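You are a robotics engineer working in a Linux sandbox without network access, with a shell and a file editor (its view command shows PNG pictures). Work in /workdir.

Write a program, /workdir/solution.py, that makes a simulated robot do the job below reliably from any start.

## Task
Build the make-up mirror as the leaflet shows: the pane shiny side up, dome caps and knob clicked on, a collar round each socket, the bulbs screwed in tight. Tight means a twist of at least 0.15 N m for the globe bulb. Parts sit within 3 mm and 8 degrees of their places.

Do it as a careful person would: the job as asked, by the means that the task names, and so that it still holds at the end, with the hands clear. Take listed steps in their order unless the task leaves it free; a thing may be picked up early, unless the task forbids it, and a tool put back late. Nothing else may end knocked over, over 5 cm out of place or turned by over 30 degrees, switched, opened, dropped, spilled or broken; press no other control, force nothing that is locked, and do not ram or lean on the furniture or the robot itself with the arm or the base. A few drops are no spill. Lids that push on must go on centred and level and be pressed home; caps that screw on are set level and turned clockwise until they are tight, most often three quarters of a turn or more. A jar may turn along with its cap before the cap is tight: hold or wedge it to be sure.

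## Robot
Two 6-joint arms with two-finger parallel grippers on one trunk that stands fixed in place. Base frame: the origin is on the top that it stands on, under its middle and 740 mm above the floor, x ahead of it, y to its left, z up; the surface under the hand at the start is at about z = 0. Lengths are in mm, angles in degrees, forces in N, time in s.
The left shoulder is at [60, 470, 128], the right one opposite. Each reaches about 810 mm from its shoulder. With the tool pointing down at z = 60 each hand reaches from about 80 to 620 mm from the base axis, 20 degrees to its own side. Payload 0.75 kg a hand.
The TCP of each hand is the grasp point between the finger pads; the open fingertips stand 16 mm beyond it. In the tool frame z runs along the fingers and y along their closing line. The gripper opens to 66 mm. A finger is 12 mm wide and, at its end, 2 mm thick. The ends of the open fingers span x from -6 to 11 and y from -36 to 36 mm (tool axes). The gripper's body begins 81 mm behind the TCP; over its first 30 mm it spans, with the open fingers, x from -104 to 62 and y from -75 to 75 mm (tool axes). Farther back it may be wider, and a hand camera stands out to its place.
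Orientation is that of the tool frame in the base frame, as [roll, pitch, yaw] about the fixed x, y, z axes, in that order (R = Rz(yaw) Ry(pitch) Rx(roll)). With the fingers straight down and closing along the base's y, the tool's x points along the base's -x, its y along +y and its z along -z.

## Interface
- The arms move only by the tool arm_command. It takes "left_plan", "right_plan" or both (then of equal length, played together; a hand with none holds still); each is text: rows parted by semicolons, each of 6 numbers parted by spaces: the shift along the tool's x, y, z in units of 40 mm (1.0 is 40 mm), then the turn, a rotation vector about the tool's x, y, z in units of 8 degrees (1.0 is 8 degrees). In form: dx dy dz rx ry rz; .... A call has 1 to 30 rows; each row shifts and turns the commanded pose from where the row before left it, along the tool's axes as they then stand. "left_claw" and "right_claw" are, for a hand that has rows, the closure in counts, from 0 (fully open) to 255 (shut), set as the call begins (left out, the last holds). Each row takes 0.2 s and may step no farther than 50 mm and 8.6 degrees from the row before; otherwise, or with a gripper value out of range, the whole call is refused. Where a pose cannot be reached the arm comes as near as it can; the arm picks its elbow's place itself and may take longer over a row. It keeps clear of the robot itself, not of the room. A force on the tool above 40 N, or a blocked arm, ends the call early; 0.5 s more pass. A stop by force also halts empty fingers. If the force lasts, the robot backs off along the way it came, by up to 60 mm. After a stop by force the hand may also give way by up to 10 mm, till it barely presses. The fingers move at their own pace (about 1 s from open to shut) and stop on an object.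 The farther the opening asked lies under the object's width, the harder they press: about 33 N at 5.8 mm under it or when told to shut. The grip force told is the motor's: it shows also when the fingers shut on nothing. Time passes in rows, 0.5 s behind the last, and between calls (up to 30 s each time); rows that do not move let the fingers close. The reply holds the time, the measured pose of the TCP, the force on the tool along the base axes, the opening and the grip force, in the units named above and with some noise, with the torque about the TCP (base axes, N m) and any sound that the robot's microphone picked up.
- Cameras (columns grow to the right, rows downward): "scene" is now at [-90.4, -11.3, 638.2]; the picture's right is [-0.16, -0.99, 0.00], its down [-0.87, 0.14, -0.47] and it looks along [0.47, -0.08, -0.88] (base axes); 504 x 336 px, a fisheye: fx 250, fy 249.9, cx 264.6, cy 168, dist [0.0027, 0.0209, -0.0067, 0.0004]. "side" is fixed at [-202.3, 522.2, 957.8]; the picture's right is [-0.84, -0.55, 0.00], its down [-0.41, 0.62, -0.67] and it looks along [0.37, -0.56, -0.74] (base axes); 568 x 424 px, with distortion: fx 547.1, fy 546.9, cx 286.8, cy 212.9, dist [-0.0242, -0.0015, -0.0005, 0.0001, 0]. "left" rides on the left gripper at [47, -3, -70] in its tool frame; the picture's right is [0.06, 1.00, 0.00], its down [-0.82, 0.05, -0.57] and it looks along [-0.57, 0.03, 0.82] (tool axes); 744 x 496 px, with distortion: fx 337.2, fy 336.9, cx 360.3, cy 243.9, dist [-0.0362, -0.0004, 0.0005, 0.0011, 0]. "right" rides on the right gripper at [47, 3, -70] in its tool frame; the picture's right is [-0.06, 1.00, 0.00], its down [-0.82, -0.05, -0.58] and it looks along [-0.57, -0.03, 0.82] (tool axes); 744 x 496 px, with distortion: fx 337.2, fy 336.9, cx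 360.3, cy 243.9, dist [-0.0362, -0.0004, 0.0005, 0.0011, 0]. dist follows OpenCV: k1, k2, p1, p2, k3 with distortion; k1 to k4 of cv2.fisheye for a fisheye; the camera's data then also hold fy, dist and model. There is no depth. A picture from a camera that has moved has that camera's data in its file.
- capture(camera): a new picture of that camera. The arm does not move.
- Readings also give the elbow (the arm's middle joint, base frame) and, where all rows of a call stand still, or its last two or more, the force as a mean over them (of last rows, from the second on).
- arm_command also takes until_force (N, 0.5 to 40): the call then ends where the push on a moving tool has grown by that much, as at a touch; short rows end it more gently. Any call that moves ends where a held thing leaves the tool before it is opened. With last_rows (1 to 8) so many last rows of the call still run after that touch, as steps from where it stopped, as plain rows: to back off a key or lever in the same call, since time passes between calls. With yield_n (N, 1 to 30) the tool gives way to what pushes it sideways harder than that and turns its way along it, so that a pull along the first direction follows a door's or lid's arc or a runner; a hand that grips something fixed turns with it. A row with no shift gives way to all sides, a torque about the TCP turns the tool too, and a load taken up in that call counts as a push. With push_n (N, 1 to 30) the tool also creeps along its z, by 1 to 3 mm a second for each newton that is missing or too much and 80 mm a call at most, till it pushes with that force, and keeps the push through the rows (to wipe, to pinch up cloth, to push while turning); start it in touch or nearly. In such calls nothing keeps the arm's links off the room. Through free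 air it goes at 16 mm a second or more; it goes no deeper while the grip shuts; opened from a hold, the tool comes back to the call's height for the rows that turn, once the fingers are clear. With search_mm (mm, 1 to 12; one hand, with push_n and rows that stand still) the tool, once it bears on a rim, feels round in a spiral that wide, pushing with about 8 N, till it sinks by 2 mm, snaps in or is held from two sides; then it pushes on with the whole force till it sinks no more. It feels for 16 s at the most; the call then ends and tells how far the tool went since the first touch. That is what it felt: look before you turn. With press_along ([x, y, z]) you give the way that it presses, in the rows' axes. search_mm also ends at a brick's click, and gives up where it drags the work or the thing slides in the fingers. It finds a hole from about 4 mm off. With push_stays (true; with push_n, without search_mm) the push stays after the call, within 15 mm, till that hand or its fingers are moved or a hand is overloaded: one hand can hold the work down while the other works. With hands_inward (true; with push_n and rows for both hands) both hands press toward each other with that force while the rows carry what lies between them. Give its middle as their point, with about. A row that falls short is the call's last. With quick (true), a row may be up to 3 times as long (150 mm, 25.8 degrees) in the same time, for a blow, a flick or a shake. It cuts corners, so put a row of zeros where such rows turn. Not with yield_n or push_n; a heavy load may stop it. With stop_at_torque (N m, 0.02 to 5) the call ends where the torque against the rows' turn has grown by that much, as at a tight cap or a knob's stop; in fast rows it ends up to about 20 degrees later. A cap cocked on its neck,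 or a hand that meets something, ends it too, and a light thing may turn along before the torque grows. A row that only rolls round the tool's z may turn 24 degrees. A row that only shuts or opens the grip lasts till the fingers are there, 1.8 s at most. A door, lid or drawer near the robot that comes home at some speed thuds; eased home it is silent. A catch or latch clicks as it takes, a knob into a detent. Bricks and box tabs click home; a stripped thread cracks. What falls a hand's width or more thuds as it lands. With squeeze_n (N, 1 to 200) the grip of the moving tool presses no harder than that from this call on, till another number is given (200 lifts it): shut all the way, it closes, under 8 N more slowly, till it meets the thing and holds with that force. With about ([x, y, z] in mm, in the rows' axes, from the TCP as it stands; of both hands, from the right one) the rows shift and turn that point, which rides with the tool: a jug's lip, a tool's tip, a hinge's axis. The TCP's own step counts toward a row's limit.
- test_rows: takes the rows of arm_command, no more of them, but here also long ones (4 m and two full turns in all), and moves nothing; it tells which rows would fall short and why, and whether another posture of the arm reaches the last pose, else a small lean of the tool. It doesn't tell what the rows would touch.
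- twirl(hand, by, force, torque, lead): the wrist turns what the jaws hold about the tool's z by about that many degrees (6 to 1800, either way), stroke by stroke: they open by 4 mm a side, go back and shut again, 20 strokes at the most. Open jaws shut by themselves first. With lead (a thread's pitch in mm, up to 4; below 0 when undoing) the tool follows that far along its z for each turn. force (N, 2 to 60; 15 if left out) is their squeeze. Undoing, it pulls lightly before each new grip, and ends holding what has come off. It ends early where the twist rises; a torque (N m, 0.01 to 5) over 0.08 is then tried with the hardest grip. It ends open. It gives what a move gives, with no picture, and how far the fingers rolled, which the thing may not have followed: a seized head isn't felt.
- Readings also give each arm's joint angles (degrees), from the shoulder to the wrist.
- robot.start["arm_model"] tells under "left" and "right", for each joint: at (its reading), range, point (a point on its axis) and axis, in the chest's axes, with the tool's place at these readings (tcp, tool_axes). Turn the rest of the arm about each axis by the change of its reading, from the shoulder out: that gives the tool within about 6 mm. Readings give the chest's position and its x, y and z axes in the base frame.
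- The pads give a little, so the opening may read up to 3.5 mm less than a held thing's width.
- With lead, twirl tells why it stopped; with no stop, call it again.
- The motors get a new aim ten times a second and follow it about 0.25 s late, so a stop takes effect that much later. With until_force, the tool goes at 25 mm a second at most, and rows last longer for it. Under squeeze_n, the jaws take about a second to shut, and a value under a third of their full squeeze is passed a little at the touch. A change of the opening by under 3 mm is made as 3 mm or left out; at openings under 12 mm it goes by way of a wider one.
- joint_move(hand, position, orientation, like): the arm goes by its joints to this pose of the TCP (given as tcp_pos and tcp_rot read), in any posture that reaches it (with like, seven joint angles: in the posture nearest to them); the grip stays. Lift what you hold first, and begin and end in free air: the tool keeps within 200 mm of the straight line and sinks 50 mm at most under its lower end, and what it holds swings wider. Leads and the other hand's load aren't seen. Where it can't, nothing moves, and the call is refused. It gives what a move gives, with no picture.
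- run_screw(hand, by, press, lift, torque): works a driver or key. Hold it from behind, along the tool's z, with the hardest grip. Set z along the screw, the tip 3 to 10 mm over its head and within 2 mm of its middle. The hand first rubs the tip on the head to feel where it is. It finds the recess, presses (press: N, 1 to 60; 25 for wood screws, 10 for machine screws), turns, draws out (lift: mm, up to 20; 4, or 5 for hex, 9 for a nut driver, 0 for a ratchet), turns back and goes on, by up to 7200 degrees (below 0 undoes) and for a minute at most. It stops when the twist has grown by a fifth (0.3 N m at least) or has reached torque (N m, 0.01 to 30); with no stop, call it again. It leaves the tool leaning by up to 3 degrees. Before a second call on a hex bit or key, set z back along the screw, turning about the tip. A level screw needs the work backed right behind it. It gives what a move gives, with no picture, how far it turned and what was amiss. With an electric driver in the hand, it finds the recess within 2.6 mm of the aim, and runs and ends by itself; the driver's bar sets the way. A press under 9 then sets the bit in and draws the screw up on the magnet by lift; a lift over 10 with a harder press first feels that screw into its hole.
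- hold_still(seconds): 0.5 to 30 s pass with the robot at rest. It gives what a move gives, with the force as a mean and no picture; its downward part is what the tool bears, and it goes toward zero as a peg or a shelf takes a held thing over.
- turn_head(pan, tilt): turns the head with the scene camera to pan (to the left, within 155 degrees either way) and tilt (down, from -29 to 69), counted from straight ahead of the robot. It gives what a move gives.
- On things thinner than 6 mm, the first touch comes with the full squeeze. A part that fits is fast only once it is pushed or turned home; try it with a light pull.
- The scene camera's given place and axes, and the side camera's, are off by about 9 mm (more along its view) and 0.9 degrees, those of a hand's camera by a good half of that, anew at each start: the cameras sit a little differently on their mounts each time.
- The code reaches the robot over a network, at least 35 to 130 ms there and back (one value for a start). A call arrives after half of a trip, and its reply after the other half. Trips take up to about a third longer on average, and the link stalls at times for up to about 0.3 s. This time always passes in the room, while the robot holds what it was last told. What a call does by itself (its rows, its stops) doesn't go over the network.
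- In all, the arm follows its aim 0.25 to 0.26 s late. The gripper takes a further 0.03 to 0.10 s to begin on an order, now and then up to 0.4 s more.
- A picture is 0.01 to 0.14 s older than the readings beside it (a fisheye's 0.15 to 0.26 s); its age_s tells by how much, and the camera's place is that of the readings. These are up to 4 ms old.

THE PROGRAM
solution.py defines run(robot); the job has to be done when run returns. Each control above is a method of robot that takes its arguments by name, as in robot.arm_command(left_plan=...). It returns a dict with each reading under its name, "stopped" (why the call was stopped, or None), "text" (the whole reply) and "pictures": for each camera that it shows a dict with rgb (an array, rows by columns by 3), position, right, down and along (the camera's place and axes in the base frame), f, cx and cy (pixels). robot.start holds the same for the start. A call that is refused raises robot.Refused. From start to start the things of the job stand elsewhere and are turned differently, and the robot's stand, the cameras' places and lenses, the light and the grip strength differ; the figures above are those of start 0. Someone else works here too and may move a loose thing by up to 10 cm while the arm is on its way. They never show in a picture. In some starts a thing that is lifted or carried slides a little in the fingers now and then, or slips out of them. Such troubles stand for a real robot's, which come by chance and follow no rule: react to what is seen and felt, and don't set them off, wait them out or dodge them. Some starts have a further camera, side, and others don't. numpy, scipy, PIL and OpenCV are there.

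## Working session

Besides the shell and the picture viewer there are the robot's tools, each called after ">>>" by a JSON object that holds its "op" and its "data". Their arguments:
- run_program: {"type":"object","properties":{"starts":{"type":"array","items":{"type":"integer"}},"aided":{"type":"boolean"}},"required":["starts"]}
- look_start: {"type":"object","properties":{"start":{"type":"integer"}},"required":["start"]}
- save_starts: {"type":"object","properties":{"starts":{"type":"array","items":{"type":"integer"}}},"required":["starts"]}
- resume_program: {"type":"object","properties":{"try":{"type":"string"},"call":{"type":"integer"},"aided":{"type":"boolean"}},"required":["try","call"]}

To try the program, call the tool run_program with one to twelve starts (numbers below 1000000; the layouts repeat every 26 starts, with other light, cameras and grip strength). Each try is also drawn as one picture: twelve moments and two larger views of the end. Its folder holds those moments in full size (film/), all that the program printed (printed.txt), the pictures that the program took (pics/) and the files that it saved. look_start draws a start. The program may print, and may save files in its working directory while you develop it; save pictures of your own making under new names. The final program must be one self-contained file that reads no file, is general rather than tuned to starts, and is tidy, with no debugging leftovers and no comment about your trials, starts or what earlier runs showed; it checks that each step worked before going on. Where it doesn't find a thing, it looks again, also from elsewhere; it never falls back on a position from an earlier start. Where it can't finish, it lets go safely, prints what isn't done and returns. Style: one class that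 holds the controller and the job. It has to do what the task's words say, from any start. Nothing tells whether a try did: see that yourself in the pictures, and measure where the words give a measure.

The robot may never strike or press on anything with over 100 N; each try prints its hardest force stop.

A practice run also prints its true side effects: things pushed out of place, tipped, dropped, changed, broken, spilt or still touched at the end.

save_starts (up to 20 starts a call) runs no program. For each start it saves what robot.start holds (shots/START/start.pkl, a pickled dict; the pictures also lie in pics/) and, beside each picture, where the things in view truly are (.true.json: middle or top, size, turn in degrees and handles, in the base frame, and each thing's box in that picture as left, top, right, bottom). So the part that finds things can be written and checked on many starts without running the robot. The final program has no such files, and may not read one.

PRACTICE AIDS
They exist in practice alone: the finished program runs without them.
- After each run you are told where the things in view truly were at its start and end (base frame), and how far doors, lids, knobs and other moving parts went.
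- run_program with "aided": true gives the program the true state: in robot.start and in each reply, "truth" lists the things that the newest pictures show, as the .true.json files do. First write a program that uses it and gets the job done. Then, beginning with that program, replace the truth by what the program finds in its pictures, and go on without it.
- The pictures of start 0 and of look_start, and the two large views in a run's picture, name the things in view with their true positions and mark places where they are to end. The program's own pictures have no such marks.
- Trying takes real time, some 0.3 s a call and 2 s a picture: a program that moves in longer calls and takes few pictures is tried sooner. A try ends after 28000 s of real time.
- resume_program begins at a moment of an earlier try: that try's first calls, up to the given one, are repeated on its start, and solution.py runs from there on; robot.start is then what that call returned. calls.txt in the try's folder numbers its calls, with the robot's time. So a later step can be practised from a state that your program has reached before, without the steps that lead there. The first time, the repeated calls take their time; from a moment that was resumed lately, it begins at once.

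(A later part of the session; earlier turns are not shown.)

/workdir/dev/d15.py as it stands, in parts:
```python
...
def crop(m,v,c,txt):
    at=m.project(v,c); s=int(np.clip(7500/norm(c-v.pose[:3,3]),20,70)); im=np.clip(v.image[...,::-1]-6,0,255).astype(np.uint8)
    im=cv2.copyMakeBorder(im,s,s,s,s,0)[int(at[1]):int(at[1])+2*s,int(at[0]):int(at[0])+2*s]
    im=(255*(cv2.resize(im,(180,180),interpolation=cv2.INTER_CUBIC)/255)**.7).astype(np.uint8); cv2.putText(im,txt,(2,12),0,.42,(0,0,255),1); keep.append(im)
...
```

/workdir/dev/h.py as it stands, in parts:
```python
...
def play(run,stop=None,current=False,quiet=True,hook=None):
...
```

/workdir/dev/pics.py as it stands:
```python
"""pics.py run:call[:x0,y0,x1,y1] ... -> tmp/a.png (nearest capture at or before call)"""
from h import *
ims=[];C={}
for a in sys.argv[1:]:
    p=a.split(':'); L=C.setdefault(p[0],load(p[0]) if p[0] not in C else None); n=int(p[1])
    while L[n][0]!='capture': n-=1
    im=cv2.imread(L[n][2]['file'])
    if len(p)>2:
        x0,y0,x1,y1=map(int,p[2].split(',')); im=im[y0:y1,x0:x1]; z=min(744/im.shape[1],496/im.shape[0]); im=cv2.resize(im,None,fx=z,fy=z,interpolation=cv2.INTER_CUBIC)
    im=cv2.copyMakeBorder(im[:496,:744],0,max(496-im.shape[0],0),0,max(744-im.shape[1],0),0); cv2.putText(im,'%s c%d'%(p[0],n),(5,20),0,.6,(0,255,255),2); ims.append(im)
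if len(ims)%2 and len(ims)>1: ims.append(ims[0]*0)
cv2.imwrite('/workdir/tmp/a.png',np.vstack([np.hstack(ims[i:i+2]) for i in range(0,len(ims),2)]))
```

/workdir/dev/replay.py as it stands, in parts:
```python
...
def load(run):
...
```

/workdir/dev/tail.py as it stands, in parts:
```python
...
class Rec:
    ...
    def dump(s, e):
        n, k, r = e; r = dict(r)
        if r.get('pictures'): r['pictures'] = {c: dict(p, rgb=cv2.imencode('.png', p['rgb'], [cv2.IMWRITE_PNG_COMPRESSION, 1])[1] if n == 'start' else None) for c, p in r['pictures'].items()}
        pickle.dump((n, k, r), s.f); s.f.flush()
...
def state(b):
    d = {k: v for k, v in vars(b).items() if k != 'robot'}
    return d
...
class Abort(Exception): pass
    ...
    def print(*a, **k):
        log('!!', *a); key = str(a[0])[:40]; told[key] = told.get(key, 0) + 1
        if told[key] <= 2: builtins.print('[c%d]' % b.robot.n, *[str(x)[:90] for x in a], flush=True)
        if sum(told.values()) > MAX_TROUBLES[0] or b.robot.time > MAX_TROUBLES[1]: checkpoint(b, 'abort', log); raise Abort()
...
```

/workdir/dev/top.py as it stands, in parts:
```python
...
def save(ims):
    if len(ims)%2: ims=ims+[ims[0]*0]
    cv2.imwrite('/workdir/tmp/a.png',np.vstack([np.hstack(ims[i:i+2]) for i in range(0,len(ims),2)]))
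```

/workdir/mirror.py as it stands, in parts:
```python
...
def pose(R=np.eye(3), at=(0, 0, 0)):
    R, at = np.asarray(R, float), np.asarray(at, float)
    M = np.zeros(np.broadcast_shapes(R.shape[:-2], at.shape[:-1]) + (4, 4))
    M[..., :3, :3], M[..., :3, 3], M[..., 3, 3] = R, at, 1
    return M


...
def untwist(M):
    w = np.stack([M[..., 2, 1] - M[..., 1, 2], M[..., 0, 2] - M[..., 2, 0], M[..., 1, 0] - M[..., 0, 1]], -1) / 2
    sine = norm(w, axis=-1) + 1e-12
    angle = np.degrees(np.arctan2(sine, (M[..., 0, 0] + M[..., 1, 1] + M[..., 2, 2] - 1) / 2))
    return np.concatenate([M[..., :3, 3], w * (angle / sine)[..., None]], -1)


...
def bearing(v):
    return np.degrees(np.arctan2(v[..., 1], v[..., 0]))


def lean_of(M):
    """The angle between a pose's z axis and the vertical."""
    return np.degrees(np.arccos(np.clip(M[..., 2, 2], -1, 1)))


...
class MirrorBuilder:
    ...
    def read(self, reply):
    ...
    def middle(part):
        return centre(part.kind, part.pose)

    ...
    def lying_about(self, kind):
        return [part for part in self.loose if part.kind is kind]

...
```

```bash
cd /workdir; cat src/f_bulbs.py; cat src/g_pane.py
```

```text
    # ---- Screwing the bulbs in ----

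    def upright(self, arm, point):
        """Joint angles with the fingers round a globe at this point, leaning as little as the reach allows."""
        tools, leans = tool_poses(point, GLOBE_GRIP, range(0, 360, 15), np.arange(-20, 21))
        q = self.joints(arm, tools)
        leeway = self.leeway(arm, q)[:, :5].min(1)
        q[~(leeway > 1)] = np.nan
        return q[np.where(leeway > 1, abs(leans) - leeway / 100, np.inf).argmin()]

    def screwing_stance(self, part):
        """The arm that can turn a bulb best, and the least and most roll of its wrist for a stroke.

        A leaning hand makes short strokes, over which the slope of its closing line hardly changes.
        """
        rolls, stances = np.arange(-160, 161, 10), []
        for arm in self.arms:
            q = np.c_[np.tile(self.upright(arm, self.seat_pose(part)[:3, 3])[:5], (len(rolls), 1)), rolls]
            free, tools = np.isfinite(self.crowding(arm, q, self.obstacles(skip=part), 58)), self.tool(arm, q)
            slope = np.degrees(tools[:, 2, 1])
            strain = 180 - lean_of(tools[0]) + max(55 - q[0, 2], 0) / 9 + self.effort(arm.q, q).min() / 4
            for i, j in itertools.combinations(range(len(rolls)), 2):
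                if j - i > 4 and free[i:j + 1].all() and np.ptp(slope[i:j + 1]) < 4.5:
                    cost = strain + 100 / (j - i)
                    stances.append(Record(cost=cost, arm=arm, least=rolls[i], most=rolls[j]))
        if not stances:
            raise RuntimeError("no hand has room to turn the bulb")
        return cheapest(stances)

    def measure_globe(self, arm, part):
        """Where the globe of a bulb in a socket is; its height is recorded."""
        view = self.look(arm)
        frame = self.measure_frame(view)
        start = frame @ shift(*SOCKETS[part.seat], part.height)
        seen = best_fit([fit(view, body_traces, lifted(start, up), (2, 2, 4, 0, 0, 0), (10, 6, 3, 2, 2))
                         for up in (0, -4, -8, 4)])
        if seen.share < 0.5:
            seen = best_fit([bulb for bulb in self.spot_bulbs(view, True) if norm((bulb.pose - start)[:3, 3]) < 35])
        if seen.share < 0.5:
            self.look_for_bulb(arm, part)
            raise RuntimeError("the bulb is not seen to stand in its socket")
        if norm((seen.pose - start)[:2, 3]) > 5:
            self.unfit(part)
            self.loose.append(Record(kind=BULB, pose=self.in_socket(seen.pose[:3, 3]), doubt=500))
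            raise RuntimeError("the bulb leans in its socket")
        part.height = carry(inv(frame), seen.pose[:3, 3])[2]
        return seen.pose[:3, 3]

    def look_for_bulb(self, arm, part):
        """See from farther off whether a bulb stands in its socket or has fallen; in doubt it counts as standing."""
        globe = self.seat_pose(part)[:3, 3]
        self.rise(arm, 40)
        view = self.look_at(arm, globe, 300)
        self.unfit(part)
        self.observe(view, True)
        if self.lacks(BULB) and sample(view.masks["white"], project(view, ring(12, globe))[None]).mean() > 0.5:
            self.fitted.append(part)

    def roll(self, arm, to, step, lead=0, **options):
        turn = to - arm.q[5]
        count = int(abs(turn) / step) + 1
        row = (0, 0, lead * turn / 360 / 40 / count, 0, 0, turn / 8 / count)
        return self.command(arm, [row] * count, **options)

    def tighten(self, arm):
        """Turn on in small steps; true once the bulb resists with the twist that makes it tight."""
        for _ in range(15):
            if arm.q[5] > arm.range[1, 5] - 3:
                break
            reply = self.command(arm, np.array([(0, 0, 0, 0, 0, 1.5 / 8)] + [np.zeros(6)] * 2))
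            if -self.tool(arm)[:3, 2] @ reply[arm.name + "_ft_torque"] > TIGHT:
                return True
        return False

    def grip_globe(self, arm, squeeze):
        self.set_fingers(arm, 0, squeeze_n=squeeze)
        self.set_fingers(arm, 0)
        return self.holds(arm, 2 * BULB.radius)

    def screw_in(self, part):
        """Take a bulb that stands in its socket from above, and turn it stroke by stroke until it is tight.

        One that has jammed before it was home is turned back first.
        """
        stance = self.screwing_stance(part)
        arm, first = stance.arm, stance.most if part.tries else stance.least

        def around(globe):
            return np.r_[self.upright(arm, globe)[:5], first]

        self.park(self.other(arm))
        self.travel(arm, around(self.seat_pose(part)[:3, 3] + (0, 0, HOVER)), OPEN_WIDTH)
        self.settle(arm, self.tool(arm, around(self.measure_globe(arm, part) + (0, 0, 12))), GLOBE_GRIP, 2.5, 4)
        self.settle(arm, self.tool(arm, around(self.measure_globe(arm, part))), GLOBE_GRIP, 0.6, 1.5, BEARING_DOWN)
        if part.tries and self.grip_globe(arm, 25):
            self.roll(arm, stance.least, 12, THREAD_PITCH)
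        tight, squeeze = False, 12
        for _ in range(int(1500 / (stance.most - stance.least)) + 2):
            if not self.grip_globe(arm, squeeze):
                break
            if self.roll(arm, stance.most, 12, THREAD_PITCH, stop_at_torque=0.15)["stopped"]:
                tight, squeeze = self.tighten(arm), squeeze + 8
            self.set_fingers(arm, 56)
            if tight:
                break
            self.roll(arm, stance.least, 23)
        self.rise(arm, 30, OPEN_WIDTH)
        self.measure_globe(arm, part)
        self.rise(arm, 25)
        part.done, part.tries = tight and part.height < BULB.seated + 2.5, part.tries + tight
        if not part.done:
            raise RuntimeError("the bulb is not yet screwed home")

    # ---- The pane ----

    def find_pane(self):
        """Look at the pane from above and fit its outline."""
        expected = self.pane if self.pane is not None else self.rest
        if expected is None:
            self.find_large_things()
            raise RuntimeError("the pane is not to be seen")
        arm = self.nearest_arm(expected[:3, 3])
        self.park(self.other(arm))
        view = self.look_at(arm, expected[:3, 3], 340)
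        self.observe(view)
        around = self.hiding(view, map(block_points, self.frame_blocks()[:1]), 1)
        rough = search_from_above(around, 1 - 2 * view.masks["green"], REST_TOP + PANE_THICKNESS, PANE_HALF,
                                  bearing(expected[:3, 0]) + np.arange(-45, 45, 5))[0]
        starts = [M @ pose(spin(2, turn)) for M in (expected, lifted(rough, REST_TOP)) for turn in (0, 90)]
        seen = max((fit(view, pane_traces, start, (20, 20, 1, 0, 0, 5), (24, 16, 10, 6, 4, 2, 2)) for start in starts),
                   key=lambda result: result.count)
        if seen.share < 0.6 or seen.whole < 0.4:
            raise RuntimeError("the pane is not where it was")
        self.pane = self.rest = seen.pose

    @staticmethod
    def taking_poses(hold, pane):
        """Before the pane, with a finger under its edge, and with the fingers about to close on the tilted pane."""
        edge = pane @ hold.edge
        before, under = (pane_hold(edge @ shift(x, 0, -5), hold.slew, hold.flip, 24, OPEN_WIDTH) for x in (-45, 0))
        return np.array([before, under, pane_hold(hinged(edge, hold.half + 42, 16), hold.slew, hold.flip)])

    def over_pins(self, hold, height):
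        """The pane's pose, tilted, with its far holes this high over the standoffs."""
        seat = self.frame @ pose(spin(2, hold.turn), np.r_[PANE_SEAT, STANDOFF_TOP + height])
        return hinged(seat @ hold.edge, hold.span, hold.tilt) @ inv(hold.edge)

    def leaving_poses(self, hold):
        """Openings and tool poses that let the pane's near edge slide down the lower finger."""
        edge = self.frame @ pose(spin(2, hold.turn), np.r_[PANE_SEAT, STANDOFF_TOP]) @ hold.edge
        height = min(hold.span * np.sin(np.radians(hold.tilt)), 29)
        return [(width, pane_hold(edge @ shift(x, 0, z), hold.slew, hold.flip, tilt, width, depth))
                for width, x, z, tilt, depth in ((22, 2, height, 30, 28), (42, 1, 16, 42, 24), (42, -26, 16, 42, 24))]

    def carrying_way(self, arm, grip, start, end):
        """Joint angles that take the pane up, across and down, clear of things; None if there is no such way."""
        blocks, inward = self.obstacles(skip="pane"), unit((arm.base - end)[:3, 3] * (1, 1, 0))
        for up, back in itertools.product((35, 20, 60), (0, 30, 60)):
            top = max(start[2, 3], end[2, 3]) + up
            above = [lifted(M, top - M[2, 3]) for M in (start, end)]
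            corners = [start, above[0]] + [pose(at=back * inward) @ M for M in above if back] + [above[1], end]
            way = np.vstack([self.line(arm, a, b) for a, b in zip(corners, corners[1:])])
            if abs(np.diff(way, axis=0)).max() < 20:
                if self.gaps(arm, way[4:], blocks, PANE_THICKNESS, Record(kind=None, grip=grip)).min() > 3:
                    return way
        return None

    def pane_holds(self, slews, places):
        """Ways for a hand to hold the pane by an edge, not far off its balance."""
        holds = []
        for arm, side, along, slew, flip in itertools.product(self.arms, range(4), places, slews, (-1, 1)):
            half = PANE_HALF[side % 2]
            edge = pose(spin(2, 90 * side)) @ shift(-half, along, 0)
            grip = inv(pane_hold(edge, slew, flip))
            off_balance = abs(grip[0, 3] - 4)
            if off_balance <= 45:
                holds.append(Record(arm=arm, edge=edge, half=half, span=2 * half - 19, slew=slew, flip=flip, grip=grip,
                                    cost=off_balance / 12 + abs(slew) / 30, meeting=None))
        return holds

    def taking_holds(self, holds):
        """Those of these holds that lift the pane off its rest; `first` is the tool pose from which it is carried."""
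        blocks, ways = self.obstacles(skip="pane"), []
        for hold in holds:
            taking = self.taking_poses(hold, self.pane)
            ways.append(Record(**vars(hold), first=taking[-1]))
            ways[-1].cost += self.best(hold.arm, taking, blocks, OPEN_WIDTH, up=30).mean()
        return by_cost(ways)

    def setting_holds(self, holds):
        """Those of these holds that lower the pane on the pins; `last` is the tool pose to which it is carried."""
        blocks, ways = self.obstacles(skip="pane"), []
        for hold, turn, tilt in itertools.product(holds, (0, 180), (10, 13, 16)):
            way = Record(**vars(hold), turn=turn, tilt=tilt)
            low, way.last = (self.over_pins(way, height) @ inv(way.grip) for height in (7, 30))
            way.cost += tilt / 3 + self.best(way.arm, low[None], blocks, PANE_THICKNESS, up=30)[0]
            for width, tool in self.leaving_poses(way) if np.isfinite(way.cost) else []:
                way.cost += self.best(way.arm, tool[None], blocks, width, up=15)[0] / 3
            ways.append(way)
        return by_cost(ways)

    def meeting_costs(self, hold, meetings, end):
        """What it costs to hold the pane at each of these poses, on the way from or to the tool pose `end`."""
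        arm, tools = hold.arm, meetings @ inv(hold.grip)
        cost = self.best(arm, tools, self.obstacles(skip="pane"), OPEN_WIDTH, (0, 0, -OFF_PANE))
        return hold.cost + cost + self.effort(self.joints(arm, end), self.joints(arm, tools))

    def handing_plan(self, holds):
        """A hold that lifts the pane, with a meeting at which the other hand takes it by another edge."""
        x, y, yaw = all_of((300, 370, 440), (-100, 0, 100), range(0, 360, 15))
        meetings, balls = pose(spin(2, yaw), np.c_[x, y, 0 * x + 160]), gripper_balls(OPEN_WIDTH)
        givers = self.taking_holds(holds)[:20]
        takers = self.setting_holds([hold for hold in holds if givers and hold.arm is not givers[0].arm])[:60]
        giving = [(hold, self.meeting_costs(hold, meetings, hold.first)) for hold in givers]
        taking = [(hold, self.meeting_costs(hold, meetings, hold.last)) for hold in takers]
        pairs = []
        for (giver, first), (taker, second) in itertools.product(giving, taking):
            apart = carry(giver.grip @ inv(taker.grip), balls[:, :3])[:, None] - balls[:, :3]
            if giver.arm is not taker.arm and (norm(apart, axis=2) - balls[:, 3:] - balls[:, 3]).min() > 70:
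                best = (first + second).argmin()
                pairs.append(Record(giver=giver, taker=taker, pose=meetings[best], cost=first[best] + second[best]))
        for meeting in by_cost(pairs):
            giver, taker = meeting.giver, meeting.taker
            ways = (self.carrying_way(giver.arm, giver.grip, giver.first, meeting.pose @ inv(giver.grip)),
                    self.carrying_way(taker.arm, taker.grip, meeting.pose @ inv(taker.grip), taker.last))
            if all(way is not None for way in ways):
                giver.meeting = meeting
                return giver
        raise RuntimeError("no way is found to take the pane to the frame")

    def pane_plan(self):
        """The hold with which to lift the pane; it changes hands only if no one hand can take it all the way."""
        coarse = self.pane_holds(range(-45, 46, 15), (0, -20, 20, -38, 38))
        for holds in coarse, self.pane_holds(range(-50, 51, 5), range(-48, 49, 8)):
            for hold in self.setting_holds(self.taking_holds(holds)):
                if self.carrying_way(hold.arm, hold.grip, hold.first, hold.last) is not None:
                    return hold
        return self.handing_plan(coarse)

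    def take_pane(self, hold):
        arm = hold.arm
        self.park(self.other(arm))
        self.travel(arm, self.joints(arm, lifted(self.taking_poses(hold, self.pane)[0], 30)), OPEN_WIDTH)
        seen = fit(self.look(arm), pane_traces, self.pane, (3, 3, 2, 0.2, 0.2, 0.7), (14, 8, 4, 2, 2))
        if seen.share < 0.5:
            raise RuntimeError("the pane is not where it was")
        self.pane = self.rest = flat(seen.pose, seen.pose[2, 3])
        before, under, closing = self.taking_poses(hold, self.pane)
        self.settle(arm, before, (0, 0, 0), 3, 1.5)
        self.glide(arm, under, pace=0.25)
        self.settle(arm, closing, (0, 0, 0), 2)
        self.set_fingers(arm, 0, squeeze_n=FULL_SQUEEZE)
        if not self.holds(arm, PANE_THICKNESS):
            self.leave_pane(arm, before, under)
            raise RuntimeError("the fingers did not close on the pane")
        arm.held, self.pane = Record(kind=None, grip=hold.grip, hold=hold, origin=self.pane, tries=0), None

    def carry_pane(self, arm, goal):
        way = self.carrying_way(arm, arm.held.grip, self.tool(arm), goal)
        if way is None:
            raise RuntimeError("there is no free way to carry the pane")
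        self.drive(arm, way, pace=0.4)

    def hand_over(self, arm):
        """Hold the pane out level, and let go of it once the other hand has a grip on it."""
        meeting, taker = arm.held.hold.meeting, self.other(arm)
        self.park(taker)
        self.carry_pane(arm, meeting.pose @ inv(arm.held.grip))
        self.settle(arm, meeting.pose @ inv(arm.held.grip), arm.held.grip[:3, 3], 4)
        if not self.holds(arm):
            raise RuntimeError("the pane has slipped out")
        tool = self.load_pose(arm) @ inv(meeting.taker.grip)
        self.travel(taker, self.joints(taker, tool @ shift(0, 0, -OFF_PANE)), OPEN_WIDTH)
        try:
            self.settle(taker, tool, (0, 0, 0), 1.5)
            self.set_fingers(taker, 0, squeeze_n=FULL_SQUEEZE)
            if not self.holds(taker, PANE_THICKNESS):
                raise RuntimeError("the other hand's fingers did not close on the pane")
        except RuntimeError:
            self.draw_back(taker)
            raise
        taker.held = Record(kind=None, grip=meeting.taker.grip, hold=meeting.taker, origin=self.rest, tries=0)
        arm.held = None
        self.draw_back(arm)
        self.park(arm)

    def draw_back(self, arm):
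        self.set_fingers(arm, OPEN_WIDTH)
        self.glide(arm, self.tool(arm) @ shift(0, 0, -OFF_PANE))

    def return_pane(self, arm):
        """Lay the held pane back on its rest."""
        hold = arm.held.hold
        slid = hold.grip @ inv(arm.held.grip)
        before, under, closing = self.taking_poses(hold, self.rest)
        self.park(self.other(arm))
        self.carry_pane(arm, lifted(closing @ slid, 15))
        self.settle(arm, closing @ slid, (0, 0, 0), 3, 2)
        arm.held, self.pane = None, self.rest
        self.leave_pane(arm, before, under)

    def leave_pane(self, arm, before, under):
        self.set_fingers(arm, OPEN_WIDTH)
        self.glide(arm, under, pace=0.2)
        self.glide(arm, before)
        self.rise(arm, 40)

    def measure_pane(self, arm, view):
        """Find the held pane against the frame in the other hand's view; gives its pose."""
        if not self.holds(arm):
            raise RuntimeError("the pane has slipped out")
        tool, start = self.tool(arm), self.load_pose(arm)
        view = self.hiding(view, [ball(radius, carry(tool, point)) for *point, radius in gripper_balls(arm.width)], 8)
        seen = best_fit([fit(view, pane_traces, start, (8, 8, 4, 0.03, 0.03, 3), reaches, start)
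                         for reaches in ((20, 14, 8, 5, 3, 2, 2), (9, 6, 4, 3, 2, 2), (4, 3, 2, 2))])
        if seen.share < 0.45 or seen.whole < 0.3:
            raise RuntimeError("the pane is not seen well in the fingers")
        outline = carry(seen.pose, np.c_[np.sign(HOLES) * PANE_HALF, np.zeros(4)])
        frame = self.measure_frame(view, [outline])
        arm.held.grip = inv(tool) @ self.frame @ inv(frame) @ seen.pose
        return self.load_pose(arm)

    def set_pane(self, arm):
        """Thread the far holes on their pins while the other hand's camera watches, then let the near edge down."""
        hold, watcher = arm.held.hold, self.other(arm)
        self.carry_pane(arm, self.over_pins(hold, 30) @ inv(arm.held.grip))
        far = HOLES[carry(inv(hold.edge), np.c_[HOLES, np.zeros(4)])[:, 0] > hold.half]
        far = np.c_[far, np.zeros(2)]
        pins = PIN_TOP - STANDOFF_TOP
        view = self.look_at(watcher, carry(self.over_pins(hold, pins), far.mean(0) * 0.5), 300)
        for height in pins + 10, pins + 3, pins + 3, pins + 3, pins + 3:
            off = carry(self.measure_pane(arm, view), far) - carry(self.over_pins(hold, pins + 3), far)
            if norm(off[:, :2], axis=1).max() < 0.9 and abs(off[:, 2]).max() < 2:
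                break
            grip = arm.held.grip
            self.settle(arm, self.over_pins(hold, height) @ inv(grip), carry(grip, far.mean(0)), 0.5, 1)
            view = self.look(watcher)
        for _ in range(2):
            self.glide(arm, self.over_pins(hold, pins - 8) @ inv(arm.held.grip), pace=0.05)
        off = carry(self.measure_pane(arm, self.look(watcher)), far) - carry(self.over_pins(hold, pins), far)
        if norm(off[:, :2], axis=1).max() > 3 or off[:, 2].mean() > -1:
            raise RuntimeError("the pane's holes have missed the pins")
        arm.held, self.pane = None, self.frame @ shift(*PANE_SEAT, STANDOFF_TOP)
        for width, tool in self.leaving_poses(hold):
            self.set_fingers(arm, width)
            self.glide(arm, tool, pace=0.2)
        self.rise(arm, 40)
        self.park(watcher)

    def inspect_pane(self):
        """Look at the pane on the frame; it is fitted if all its holes are down on their studs."""
        arm = self.nearest_arm(self.pane[:3, 3])
        self.park(self.other(arm))
        view = self.look_at(arm, self.on_frame(PANE_SEAT, STANDOFF_TOP), 330, (60, 70, 50, 80, 40))
        seat = self.measure_frame(view) @ shift(*PANE_SEAT, STANDOFF_TOP)
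        down = fit(view, pane_traces, seat, (1, 1, 0, 0, 0, 0.5), (5, 3, 2, 2))
        free = best_fit([fit(view, pane_traces, lifted(seat, up), (4, 4, 6, 3, 3, 2), (14, 8, 5, 3, 2, 2))
                         for up in (0, 7, 14)])
        seen = free if free.count > 1.1 * down.count else down
        if seen.share < 0.55:
            raise RuntimeError("the pane is not seen on the frame")
        holes = np.c_[HOLES, np.zeros(4)]
        if norm(carry(seen.pose, holes) - carry(seat, holes), axis=1).max() > 4:
            raise RuntimeError("the pane is not down on its standoffs")
        self.pane_fitted = True

    def fit_pane(self):
        """Take one step toward fitting the pane."""
        arm = self.holder()
        if arm and arm.held.tries < 5:
            arm.held.tries += 1
            if arm.held.hold.meeting:
                self.hand_over(arm)
            else:
                self.set_pane(arm)
        elif arm:
            self.return_pane(arm)
        elif self.pane is not None and self.pane[2, 3] > STANDOFF_TOP - 5:
            self.inspect_pane()
        else:
            self.find_pane()
            self.take_pane(self.pane_plan())
```

```bash
cd /workdir; ls shots | sort -n | tr '\n' ' '; ls shots/0 shots/0/pics 2>/dev/null; python - <<'E'
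import json,glob
f=sorted(glob.glob('shots/1/pics/*scene*.true.json'))[0]
print(open(f).read()[:1200])
E
```

```text
0 1 2 3 4 5 6 7 8 9 10 11 12 13 14 15 16 17 18 19 20 21 22 23 24 25 44 70 96 122 148 174 200 shots/0:
pics
start.pkl

shots/0/pics:
000_left.json
000_left.png
000_left.true.json
000_right.json
000_right.png
000_right.true.json
000_scene.json
000_scene.png
000_scene.true.json
000_side.json
000_side.png
000_side.true.json
{"time_s": 0.0, "things": [{"name": "mirror frame", "centre": [345.0, 100.0, 31.0], "size": [350.0, 260.0, 62.0], "yaw": -90.0, "tilt": 0, "foot_top_z": [0.0, 62.0], "box": [170, 111, 294, 190]}, {"name": "mirror pane", "centre": [434.0, 449.0, 33.0], "size": [170.0, 180.0, 5.0], "yaw": -85.0, "tilt": 0, "foot_top_z": [30.0, 35.0], "box": [111, 102, 164, 147]}, {"name": "socket collar", "centre": [266.0, -381.0, 8.0], "size": [36.0, 36.0, 16.0], "yaw": -10.0, "tilt": 0, "foot_top_z": [0.0, 16.0], "box": [384, 168, 396, 181]}, {"name": "socket collar", "centre": [341.0, -366.0, 8.0], "size": [36.0, 36.0, 16.0], "yaw": -5.0, "tilt": 0, "foot_top_z": [0.0, 16.0], "box": [374, 148, 387, 160]}, {"name": "socket collar", "centre": [254.0, -274.0, 8.0], "size": [36.0, 36.0, 16.0], "yaw": -91.0, "tilt": 0, "foot_top_z": [0.0, 16.0], "box": [353, 170, 366, 184]}, {"name": "socket collar", "centre": [78.0, -106.0, 8.0], "size": [36.0, 36.0, 16.0], "yaw": -66.0, "tilt": 0, "foot_top_z": [0.0, 16.0], "box": [299, 230, 314, 244]}, {"name": "socket collar", "centre": [164.0, -56.0, 8.0], "size": [36.0, 36.0, 16.0], "yaw": -103.0, "tilt": 0, "foot_top_z": [0.0, 16.0], "box": [281, 198, 294, 213]}
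```

```bash
cd /workdir; python - <<'E'
import json,glob
from PIL import Image, ImageDraw
tiles=[]
for s in list(range(26))+[44,70,96,122,148,174,200]:
    f=f'shots/{s}/pics/000_scene'
    t=[x for x in json.load(open(f+'.true.json'))['things'] if x['name']=='mirror pane']
    im=Image.open(f+'.png').convert('RGB')
    if t:
        l,u,r,b=t[0]['box']; cx,cy=(l+r)//2,(u+b)//2
        c=im.crop((cx-50,cy-40,cx+50,cy+40)).resize((200,160),Image.LANCZOS)
        lab=f"{s} tilt {t[0]['tilt']}"
    else:
        c=im.resize((200,160)); lab=f'{s} -'
    ImageDraw.Draw(c).text((3,3),lab,fill=(255,0,0)); tiles.append(c)
S=Image.new('RGB',(1400,160*((len(tiles)+6)//7)))
for i,t in enumerate(tiles): S.paste(t,(200*(i%7),160*(i//7)))
S.save('tmp/panes.png')
E
```

```text
(no output)
```

View /workdir/tmp/panes.png

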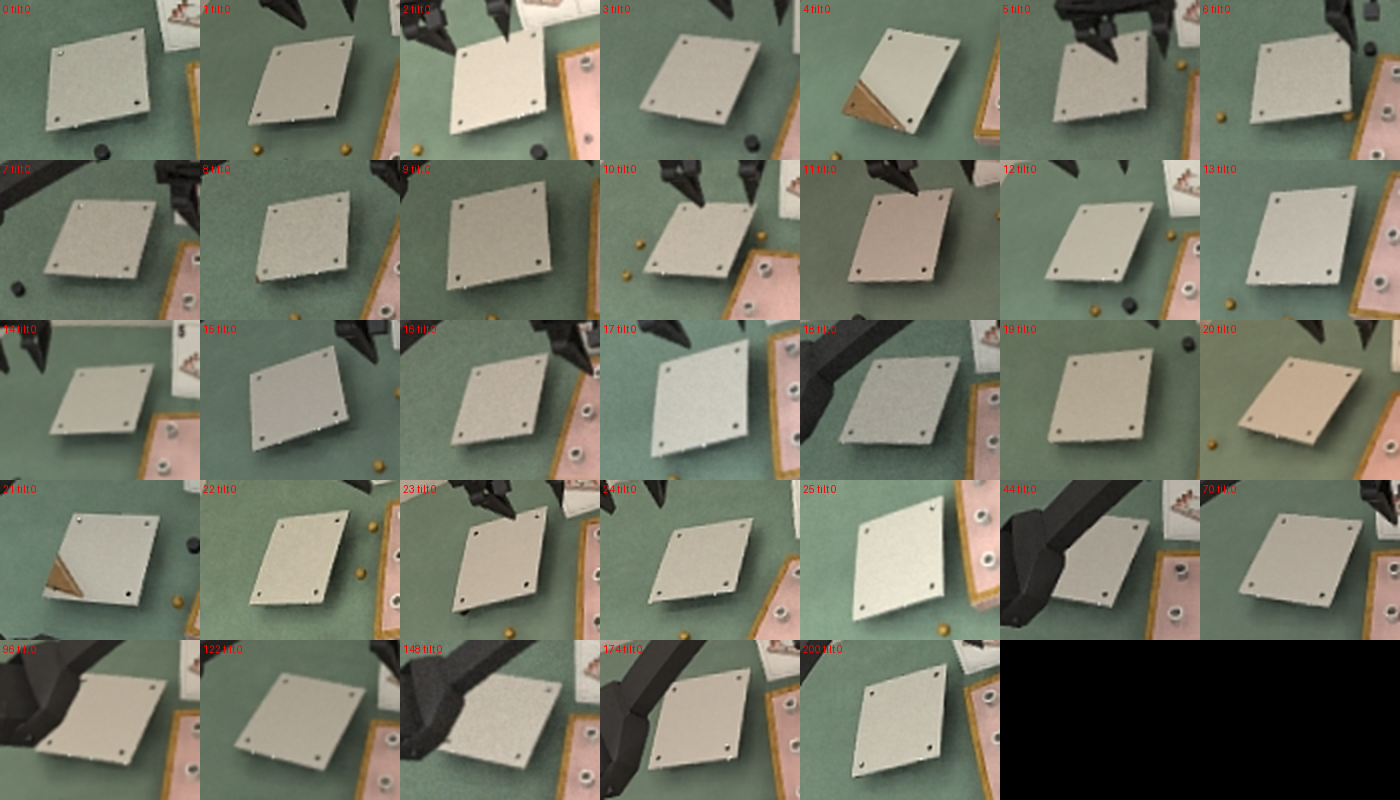

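```bash
cd /workdir; sed -n 205,250p src/e_parts.py; cat dev/ck.py; ls runs/045_start41 | head -60; tail -15 runs/045_start41/printed.txt | cut -c1-200; cat exp/capdrops.py; cat exp/res.py
```

```text
        return hooks

    def shoves(self, arm, part, direction):
        """Tool poses with the fingertips low behind a part, best side by side and a little apart."""
        kind, middle, tip, shoves = part.kind, self.middle(part), np.array([3.8, 0, 13.5]), []
        for width, slack in itertools.product((kind.radius, 0), (7, 14, 45)):
            behind = middle - (kind.radius + 5 + slack) * direction
            tools, tilts = tool_poses(behind, tip, bearing(direction) + np.arange(0, 360, 30), range(-56, 57, 8))
            tools[:, 2, 3] += middle[2] - kind.radius * 0.7 - fingers_lowest(tools, width)
            cost = self.best(arm, tools, self.obstacles(), width, up=40) + abs(tilts) / 25 + slack / 20
            cost += 4 * abs(tools[:, :3, 1] @ direction) if width else 3
            cost[tools[:, :3, 2] @ direction < -0.4] = np.inf
            shoves += [Record(arm=arm, tip=tip, tool=tools[i], width=width, slack=slack, cost=cost[i])
                       for i in np.argsort(cost)[:5] if cost[i] < np.inf]
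        return shoves

    def drag_plans(self, part, length):
        """Ways to pull or push a part this far, to where it can be taken."""
        kind, blocks, plans = part.kind, self.obstacles(skip=part), []
        hookable = kind is COLLAR and lean_of(part.pose) < 15
        hooks = [hook for arm in self.arms if hookable for hook in self.hooks(arm, part)]
        for direction in ring(1, (0, 0, 0), 12) @ self.frame[:3, :3].T:
            way = np.outer(np.linspace(0.2, 1, 5), direction)
            moved = Record(kind=kind, pose=pose(at=length * direction) @ part.pose)
            free = distance_to(blocks, self.middle(part) + length * way).min() > 0.6 * kind.radius
            grasp = cheapest(grasp for arm in self.arms if free for grasp in self.grasps(arm, moved, False, True))
            if grasp is None:
                continue
            for start in hooks + [shove for arm in self.arms for shove in self.shoves(arm, part, direction)]:
                plan = Record(**vars(start), part=part, moved=moved, way=(length + start.slack) * direction)
                tools = pose(at=(length + start.slack) * way) @ start.tool
                plan.cost += self.best(start.arm, tools, blocks, start.width, up=30).max() + grasp.cost
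                plan.cost += 6 * max(direction @ -start.tool[:3, 2], 0)  # a tip that is drawn backward may ride up
                plans.append(plan)
        return plans

    # ---- Handling the small parts ----

    def track(self, view, kind, starts, spread, pivot=None):
        """The best fit of a part from several starts, trying no more once one fits well."""
        tries = []
        for start in starts:
            tries.append(self.fit_part(view, kind, start, spread, pivot))
            if tries[-1].share > 0.8:
                break
        return best_fit(tries)
import sys,types,pickle,time; sys.path[:0]=['/workdir/tmp','/workdir']
m=types.ModuleType('m'); exec(compile(open('/workdir/mirror.py').read()+'\n'+open('/workdir/dev/tail.py').read(),'mirror.py','exec'),vars(m))
globals().update({k:v for k,v in vars(m).items() if not k.startswith('__')})
def get(path):
    b=object.__new__(m.MirrorBuilder); m.restore(b,'/workdir/runs/'+path+'.ck'); b.left,b.right=b.arms; return b
tilt=lambda T:180-lean_of(T)
calls.txt
film
film.png
log.pkl
pics
printed.txt
solution.py
step0.ck
step1.ck
step2.ck
trace.txt
[c90] the left arm was stopped: stopped in row 6 (left hand): the held thing left the tool; the 
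[c107] the dome cap has slipped out
[c149] the dome cap has slipped out
[c349] no way is found to take a dome cap and fit it
[c354] no way is found to take a dome cap and fit it
[c469] caps done False
def run(robot):
    b = MirrorBuilder(Rec(robot)); log = traced(b); MAX_TROUBLES[:] = 30, 2000
    rng = np.random.default_rng(int(abs(robot.start['left_force'][0] * 1000 + robot.start['right_tcp_pos'][0] * 10)))
    pick, budget = MirrorBuilder.pick, [4]
    def dropping(s, grasp):
        r = pick(s, grasp); arm = grasp.arm
        if r and budget[0] and not dropped[0]:
            budget[0] -= 1; dropped[0] = True
            try: s.glide(arm, lifted(s.tool(arm), rng.uniform(-35, -5)) @ pose(spin(1, rng.choice([-1, 1]) * rng.uniform(25, 45))))
            except RuntimeError: pass
            log('DROP', s.load_pose(arm)[:3, 3], lean_of(s.load_pose(arm)))
            s.set_fingers(arm, 66); s.set_fingers(arm, 0)
        return r
    dropped = [False]; note = MirrorBuilder.note_fitted
    def noted(s, *a): dropped[0] = False; return note(s, *a)
    MirrorBuilder.pick, MirrorBuilder.note_fitted = dropping, noted
    try:
        b.persist(b.prepare, lambda: b.right.calibrated, 4); b.persist(b.fit_pane, lambda: b.pane_fitted, 14)
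        print('caps done', b.persist(partial(b.fit_next, CAP), lambda: not b.unfinished(CAP), 40))
    except Abort: pass
    except Exception: traceback.print_exc()
def run(robot):
    b = resumed(robot, '038_start138/c299'); traced(b); MAX_TROUBLES[0] = 6
    try:
        b.persist(lambda: b.fit_next(COLLAR), lambda: not b.unfinished(COLLAR), 30); say(b, b.unfinished(COLLAR))
        b.persist(lambda: b.fit_next(BULB), lambda: not b.unfinished(BULB), 40); say(b, b.unfinished(BULB))
    except Abort: pass
    except Exception: traceback.print_exc()
```

```bash
cd /workdir/dev; cat h.py; cat tail.py; grep -n "c3[0-5][0-9]" ../runs/045_start41/trace.txt | cut -c1-220 | tail -30
```

```text
"""harness: b,views = play(run, until=call)  -- replays a run with its own (or the current) code"""
import sys,types,io,contextlib,re; sys.path.insert(0,'/workdir/dev')
from replay import *
from numpy.linalg import inv,norm
def play(run,stop=None,current=False,quiet=True,hook=None):
    src=open(f'/workdir/runs/{run}/solution.py').read()
    if current: src=open('/workdir/mirror.py').read()+'\n'+(src[src.index('import pickle, time as _time'):] if 'import pickle, time as _time' in src else '')
    m=types.ModuleType('m'); exec(compile(src,'sol','exec'),vars(m)); R=Replay(run,stop); m.Rec=lambda r:r; m.checkpoint=lambda *a:None; import os; os.chdir('/workdir/tmp')
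    box=m.Record(views=[],b=None,m=m,R=R)
    look=m.MirrorBuilder.look
    def look2(s,arm,*a,**k):
        v=look(s,arm,*a,**k); box.b=s; v.n=R.n; v.file=R.file; v.arm=arm; v.grip=arm.held and arm.held.grip.copy(); v.frame=s.frame; box.views=box.views[-3:]+[v]; return v
    m.MirrorBuilder.look=look2
    if hook: hook(m,box)
    with contextlib.redirect_stdout(io.StringIO() if quiet else sys.stdout),contextlib.redirect_stderr(io.StringIO() if quiet else sys.stderr):
        try: m.run(R)
        except End as e: box.end=str(e)
    return box
def show(m,v,items,zoom=2,reach=2,around=None,size=300):
    im=cv2.resize(np.clip(v.image[...,::-1]-6,0,255).astype(np.uint8),None,fx=zoom,fy=zoom,interpolation=cv2.INTER_CUBIC)
    for tr,M in items:
      for points,ahead,away,colour in tr(v,M):
        if not len(points): continue
        at=m.project(v,points,M); normal=m.unit(m.project(v,ahead,M)-at)@[[0,-1],[1,0]]; normal*=np.sign((normal*(m.project(v,away,M)-at)).sum(1))[:,None]
        f,c=m.find_edges(v,at,normal,colour,reach); d=((f-at)*normal).sum(1); free=m.in_view(v,at)
        for a,dd,cc,fr in zip(at,d,c,free):
            if fr: cv2.circle(im,tuple(int(x*zoom+(zoom-1)/2+.5) for x in a),2 if zoom>1 else 1,(255,0,0) if not cc else (0,255,0) if abs(dd)<.9 else (0,0,255),-1)
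    if around is not None:
        c=(m.project(v,np.asarray(around,float))*zoom).astype(int); im=im[max(c[1]-size,0):c[1]+size,max(c[0]-size,0):c[0]+size]
    return im
import pickle, time as _time, traceback, os
np.set_printoptions(precision=2, suppress=True, linewidth=200)
cv2.setNumThreads(1)
class Rec:
    def __init__(s, robot):
        s.r = robot; s.start = robot.start; s.Refused = robot.Refused; s.n = 0; s.time = robot.start['time']; s.pics = 0
        s.f = open('log.pkl', 'wb'); s.dump(('start', {}, robot.start))
    def dump(s, e):
        n, k, r = e; r = dict(r)
        if r.get('pictures'): r['pictures'] = {c: dict(p, rgb=cv2.imencode('.png', p['rgb'], [cv2.IMWRITE_PNG_COMPRESSION, 1])[1] if n == 'start' else None) for c, p in r['pictures'].items()}
        pickle.dump((n, k, r), s.f); s.f.flush()
    def __getattr__(s, n):
        f = getattr(s.r, n)
        def g(**k):
            try: r = f(**k)
            except s.Refused as e:
                s.dump((n, k, dict(refused=str(e)))); raise
            s.n += 1; s.time = r.get('time', s.time); s.pics += n == 'capture'; s.last = r; s.dump((n, k, r)); return r
        return g
def state(b):
    d = {k: v for k, v in vars(b).items() if k != 'robot'}
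    return d
def checkpoint(b, name, log=None):
    class P(pickle.Pickler):
        def persistent_id(s, o):
            for i, k in enumerate(KINDS):
                if o is k: return i
    P(open(name + '.ck', 'wb')).dump(state(b)); log('checkpoint', name) if log else say(b, 'checkpoint', name)
def restore(b, path):
    class U(pickle.Unpickler):
        def persistent_load(s, i): return KINDS[i]
    vars(b).update(U(open(path, 'rb')).load())
def say(b, *a):
    print('[%d c%d p%d]' % (b.robot.time, b.robot.n, b.robot.pics), *a, flush=True)
def parts(b):
    return ' '.join('%s(%.0f,%.0f,%.0f%s)' % (p.kind.name[:4], *p.pose[:3, 3], '|%.0f' % lean_of(p.pose) if lean_of(p.pose) > 1 else '') for p in sorted(b.loose, key=lambda p: p.kind.name))
def brief(b, arm, r):
    import re
    t = [l for l in r['text'].split('\n') if not re.match(r'(left|right)[_ ](tcp|force|ft|grip|grasp|joint|elbow|mean)|chest|head|time', l)]
    return 'F %s w %.1f %s' % (np.array(r.get(arm.name + '_mean force', r[arm.name + '_force'])), arm.width, ' '.join(t)[:260])
def where(b, arm, seat):
    return carry(b.tool(arm), arm.held.grip[:3, 3]) - b.on_frame(arm.held.kind.seats[seat])
def resumed(robot, path):
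    b = object.__new__(MirrorBuilder); restore(b, '/workdir/runs/' + path + '.ck'); b.robot = Rec(robot)
    b.left, b.right = b.arms
    b.read(robot.start if 'left_tcp_pos' in robot.start else robot.hold_still(seconds=0.5)); return b
class Abort(Exception): pass
MAX_TROUBLES = [14, 2600]
def traced(b):
    """Write a trace of the steps into trace.txt; print only troubles."""
    global print
    import builtins
    T = open('trace.txt', 'w'); B = MirrorBuilder
    def log(*a): builtins.print('[%d c%d]' % (b.robot.time, b.robot.n), *a, file=T, flush=True)
    told = {}
    def print(*a, **k):
        log('!!', *a); key = str(a[0])[:40]; told[key] = told.get(key, 0) + 1
        if told[key] <= 2: builtins.print('[c%d]' % b.robot.n, *[str(x)[:90] for x in a], flush=True)
        if sum(told.values()) > MAX_TROUBLES[0] or b.robot.time > MAX_TROUBLES[1]: checkpoint(b, 'abort', log); raise Abort()
    def wrap(name, text):
        f = getattr(B, name)
        def g(s, *a, **k):
            r = f(s, *a, **k)
            try: log(name, text(r, *a, **k))
            except Exception as e: log(name, 'log error', repr(e))
            return r
        setattr(B, name, g)
    def rel(arm):
        p = b.load_pose(arm)[:3, 3]
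        if arm.held.kind is None: return p
        d = [p - b.on_frame(x) for x in arm.held.kind.seats]; return min(d, key=norm)
    tl = lambda T_: 180 - lean_of(T_)
    wrap('plan', lambda r, kind: 'none' if r is None else '%s %s at %s lean %.0f tilt %.0f cost %.1f %s' % (kind.name, r.grasp.arm.name, r.grasp.part.pose[:3, 3].round(), lean_of(r.grasp.part.pose), tl(r.grasp.tool), r.cost, 'relay %s' % r.lay.place.pose[:3, 3] if r.lay else ''))
    wrap('drag_out', lambda r, kind: parts(b)); wrap('glance', lambda r, arm, p, d, *a, **k: '%s %s' % (d, parts(b) if d < 300 else ''))
    wrap('pick', lambda r, g: '%s w %.1f' % (r, g.arm.width))
    wrap('measure_grip', lambda r, arm, v: '%s %s' % (arm.held.grip[:3, 3], arm.held.grip[:3, 2]))
    wrap('measure_frame', lambda r, *a: '%s %.2f' % (r[:3, 3], bearing(r[:3, 0])))
    wrap('track', lambda r, v, kind, *a: 'n %d share %.2f z %.1f lean %.1f' % (r.count, r.share, r.pose[2, 3], lean_of(r.pose)))
    wrap('settle', lambda r, arm, goal, point, *a: carry(b.tool(arm), point) - carry(goal, point))
    wrap('press', lambda r, arm, f, n, **k: '%s %s %s %s' % (f, k or '', rel(arm) if arm.held else b.tool(arm)[:3, 3], brief(b, arm, r)))
    wrap('click', lambda r, arm, p: '%s %s' % (b.snapped, rel(arm) if arm.held else b.tool(arm)[:3, 3]))
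    wrap('measure_globe', lambda r, arm, part: '%s h %.1f' % (r - b.on_frame(SOCKETS[part.seat]), part.height))
    wrap('roll', lambda r, arm, *a, **k: '%.0f %s tz %.2f' % (arm.q[5], r['stopped'] and r['stopped'][:50], r[arm.name + '_ft_torque'][2]))
    wrap('tighten', lambda r, arm: '%s %.1f %s' % (r, arm.q[5], b.robot.last[arm.name + '_ft_torque']))
    wrap('screwing_stance', lambda r, part: '%s seat %d cost %.1f %d..%d' % (r.arm.name, part.seat, r.cost, r.least, r.most))
    wrap('inspect', lambda r, arm, v, part: '%s %d done %s' % (part.kind.name, part.seat, part.done))
    wrap('insert', lambda r, arm, place: 'DONE seat %d' % place.seat); wrap('screw_in', lambda r, part: 'DONE')
    wrap('find_frame_again', lambda r, arm: '%s %.1f' % (b.frame[:3, 3], bearing(b.frame[:3, 0])))
    wrap('find_pane', lambda r: '%s %.1f' % (b.pane[:3, 3], bearing(b.pane[:3, 0])))
    wrap('pane_plan', lambda h: 'side %.0f t %.0f slew %d flip %d turn %d tilt %d c %.1f' % (bearing(h.edge[:3, 0]), inv(h.edge)[1, 3], h.slew, h.flip, h.turn, h.tilt, h.cost))
    wrap('take_pane', lambda r, h: 'w %.1f' % h.arm.width)
    wrap('measure_pane', lambda r, arm, v: 'grip change %s far holes %s F %s' % (untwist(inv(arm.held.hold.grip) @ arm.held.grip), np.array([h_ - s_ for h_ in carry(r, np.c_[HOLES, np.zeros(4)]) for s_ in [min((b.on_frame(x) for x in STUDS), key=lambda s_: norm(s_ - h_))] if h_[2] < r[2, 3]]).ravel(), b.robot.last.get(arm.name + '_force')))
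    wrap('inspect_pane', lambda r: 'DONE')
    wrap('search', lambda r, *a: parts(b)); wrap('prepare', lambda r: parts(b))
    wrap('calibrate', lambda r, arm: '%s %s %s' % (arm.name, untwist(inv(arm.shoulder) @ arm.base), arm.offset))
    f = B.persist; count = [0]
    def persist(s, *a, **k):
        checkpoint(b, 'step%d' % count[0], log); count[0] += 1
        return f(s, *a, **k)
    B.persist = persist
    return log
169:[608 c321] glance 220 bulb(395,-265,66|2) bulb(379,-460,24|71) bulb(284,-452,24|70) bulb(122,-179,23|75) bulb(470,-338,66|1) bulb(566,-249,23|100) coll(149,-327,-0) coll(242,-177,-1) coll(323,-165,-1) coll(653,-238,-
170:[608 c321] plan dome cap left at [316. 316.   9.] lean 90 tilt 48 cost 5.9 
171:[617 c324] track n 60 share 0.94 z 9.1 lean 90.1
172:[619 c325] settle [ 1.41 -1.31 -0.56]
173:[624 c328] settle [ 0.36 -0.62  0.4 ]
174:[627 c330] pick True w 16.4
175:[632 c332] track n 32 share 0.80 z 85.9 lean 0.6
176:[632 c332] measure_grip [-1.63  0.07 18.34] [ 0.66 -0.   -0.75]
177:[632 c332] measure_frame [287.44  33.33   0.22] 179.10
178:[644 c339] settle [0.47 0.24 0.04]
179:[647 c341] press 3  [ 0.38 -0.54 53.91] F [0.14 0.74 6.8 ] w 16.4 
180:[650 c343] click True [ 0.17 -0.04 52.92]
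181:[654 c345] insert DONE seat 1
182:[657 c347] glance 220 bulb(395,-265,66|2) bulb(379,-460,24|71) bulb(284,-452,24|70) bulb(122,-179,23|75) bulb(470,-338,66|1) bulb(566,-249,23|100) coll(149,-327,-0) coll(242,-177,-1) coll(323,-165,-1) coll(653,-238,-
183:[657 c347] plan none
184:[658 c349] glance 220 bulb(395,-265,66|2) bulb(379,-460,24|71) bulb(284,-452,24|70) bulb(122,-179,23|75) bulb(470,-338,66|1) bulb(566,-249,23|100) coll(149,-327,-0) coll(242,-177,-1) coll(323,-165,-1) coll(653,-238,-
185:[658 c349] plan none
186:[658 c349] !! no way is found to take a dome cap and fit it
187:[662 c350] search bulb(395,-265,66|2) bulb(379,-460,24|71) bulb(284,-452,24|70) bulb(122,-179,23|75) bulb(470,-338,66|1) bulb(566,-249,23|100) coll(149,-327,-0) coll(242,-177,-1) coll(323,-165,-1) coll(653,-238,-0) c
188:[663 c352] glance 220 bulb(395,-265,66|2) bulb(379,-460,24|71) bulb(284,-452,24|70) bulb(122,-179,23|75) bulb(470,-338,66|1) bulb(566,-249,23|100) coll(149,-327,-0) coll(242,-177,-1) coll(323,-165,-1) coll(653,-238,-
189:[663 c352] plan none
190:[665 c354] glance 220 bulb(395,-265,66|2) bulb(379,-460,24|71) bulb(284,-452,24|70) bulb(122,-179,23|75) bulb(470,-338,66|1) bulb(566,-249,23|100) coll(149,-327,-0) coll(242,-177,-1) coll(323,-165,-1) coll(653,-238,-
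191:[665 c354] plan none
192:[665 c354] !! no way is found to take a dome cap and fit it
193:[668 c355] search bulb(395,-265,66|2) bulb(379,-460,24|71) bulb(284,-452,24|70) bulb(122,-179,23|75) bulb(470,-338,66|1) bulb(566,-249,23|100) coll(149,-327,-0) coll(242,-177,-1) coll(323,-165,-1) coll(653,-238,-0) c
194:[670 c357] glance 220 bulb(395,-265,66|2) bulb(379,-460,24|71) bulb(284,-452,24|70) bulb(122,-179,23|75) bulb(470,-338,66|1) bulb(566,-249,23|100) coll(149,-327,-0) coll(242,-177,-1) coll(323,-165,-1) coll(653,-238,-
195:[670 c357] plan none
196:[671 c359] glance 220 bulb(395,-265,66|2) bulb(379,-460,24|71) bulb(284,-452,24|70) bulb(122,-179,23|75) bulb(470,-338,66|1) bulb(566,-249,23|100) coll(149,-327,-0) coll(242,-177,-1) coll(323,-165,-1) coll(653,-238,-
197:[671 c359] plan none
198:[671 c359] !! no way is found to take a dome cap and fit it
```

```bash
cd /workdir/dev; export OMP_NUM_THREADS=1; cat > base1.py <<'E'
from h import *
box=play('045_start41',stop=349,current=True)
b,m=box.b,box.m
print(box.end)
m.np.set_printoptions(precision=1,suppress=True)
import os
class P(__import__('pickle').Pickler):
    def persistent_id(s,o):
        for i,k in enumerate(m.KINDS):
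            if o is k: return i
P(open('/workdir/runs/045_start41/c349.ck','wb')).dump(m.state(b))
for p in b.lying_about(m.CAP): print(b.middle(p), m.lean_of(p.pose), m.bearing(p.pose[:3,2]), b.left.base[:3,3], norm((b.middle(p)-b.left.base[:3,3])[:2]))
print(b.left.offset, m.untwist(inv(b.left.shoulder)@b.left.base))
E
time python base1.py; python pics.py 045_start41:349
```

```text
end
[114.3 376.1   8.9] 90.0 131.942064082191 [ 48.6 469.5 128.1] 114.19205483652037
[ 0.   0.4 -0.1 -1.4  0.6  2.4] [-11.4  -0.5   0.1   0.1  -0.4   1.6]
real	0m53.158s
user	0m52.945s
sys	0m0.148s
```

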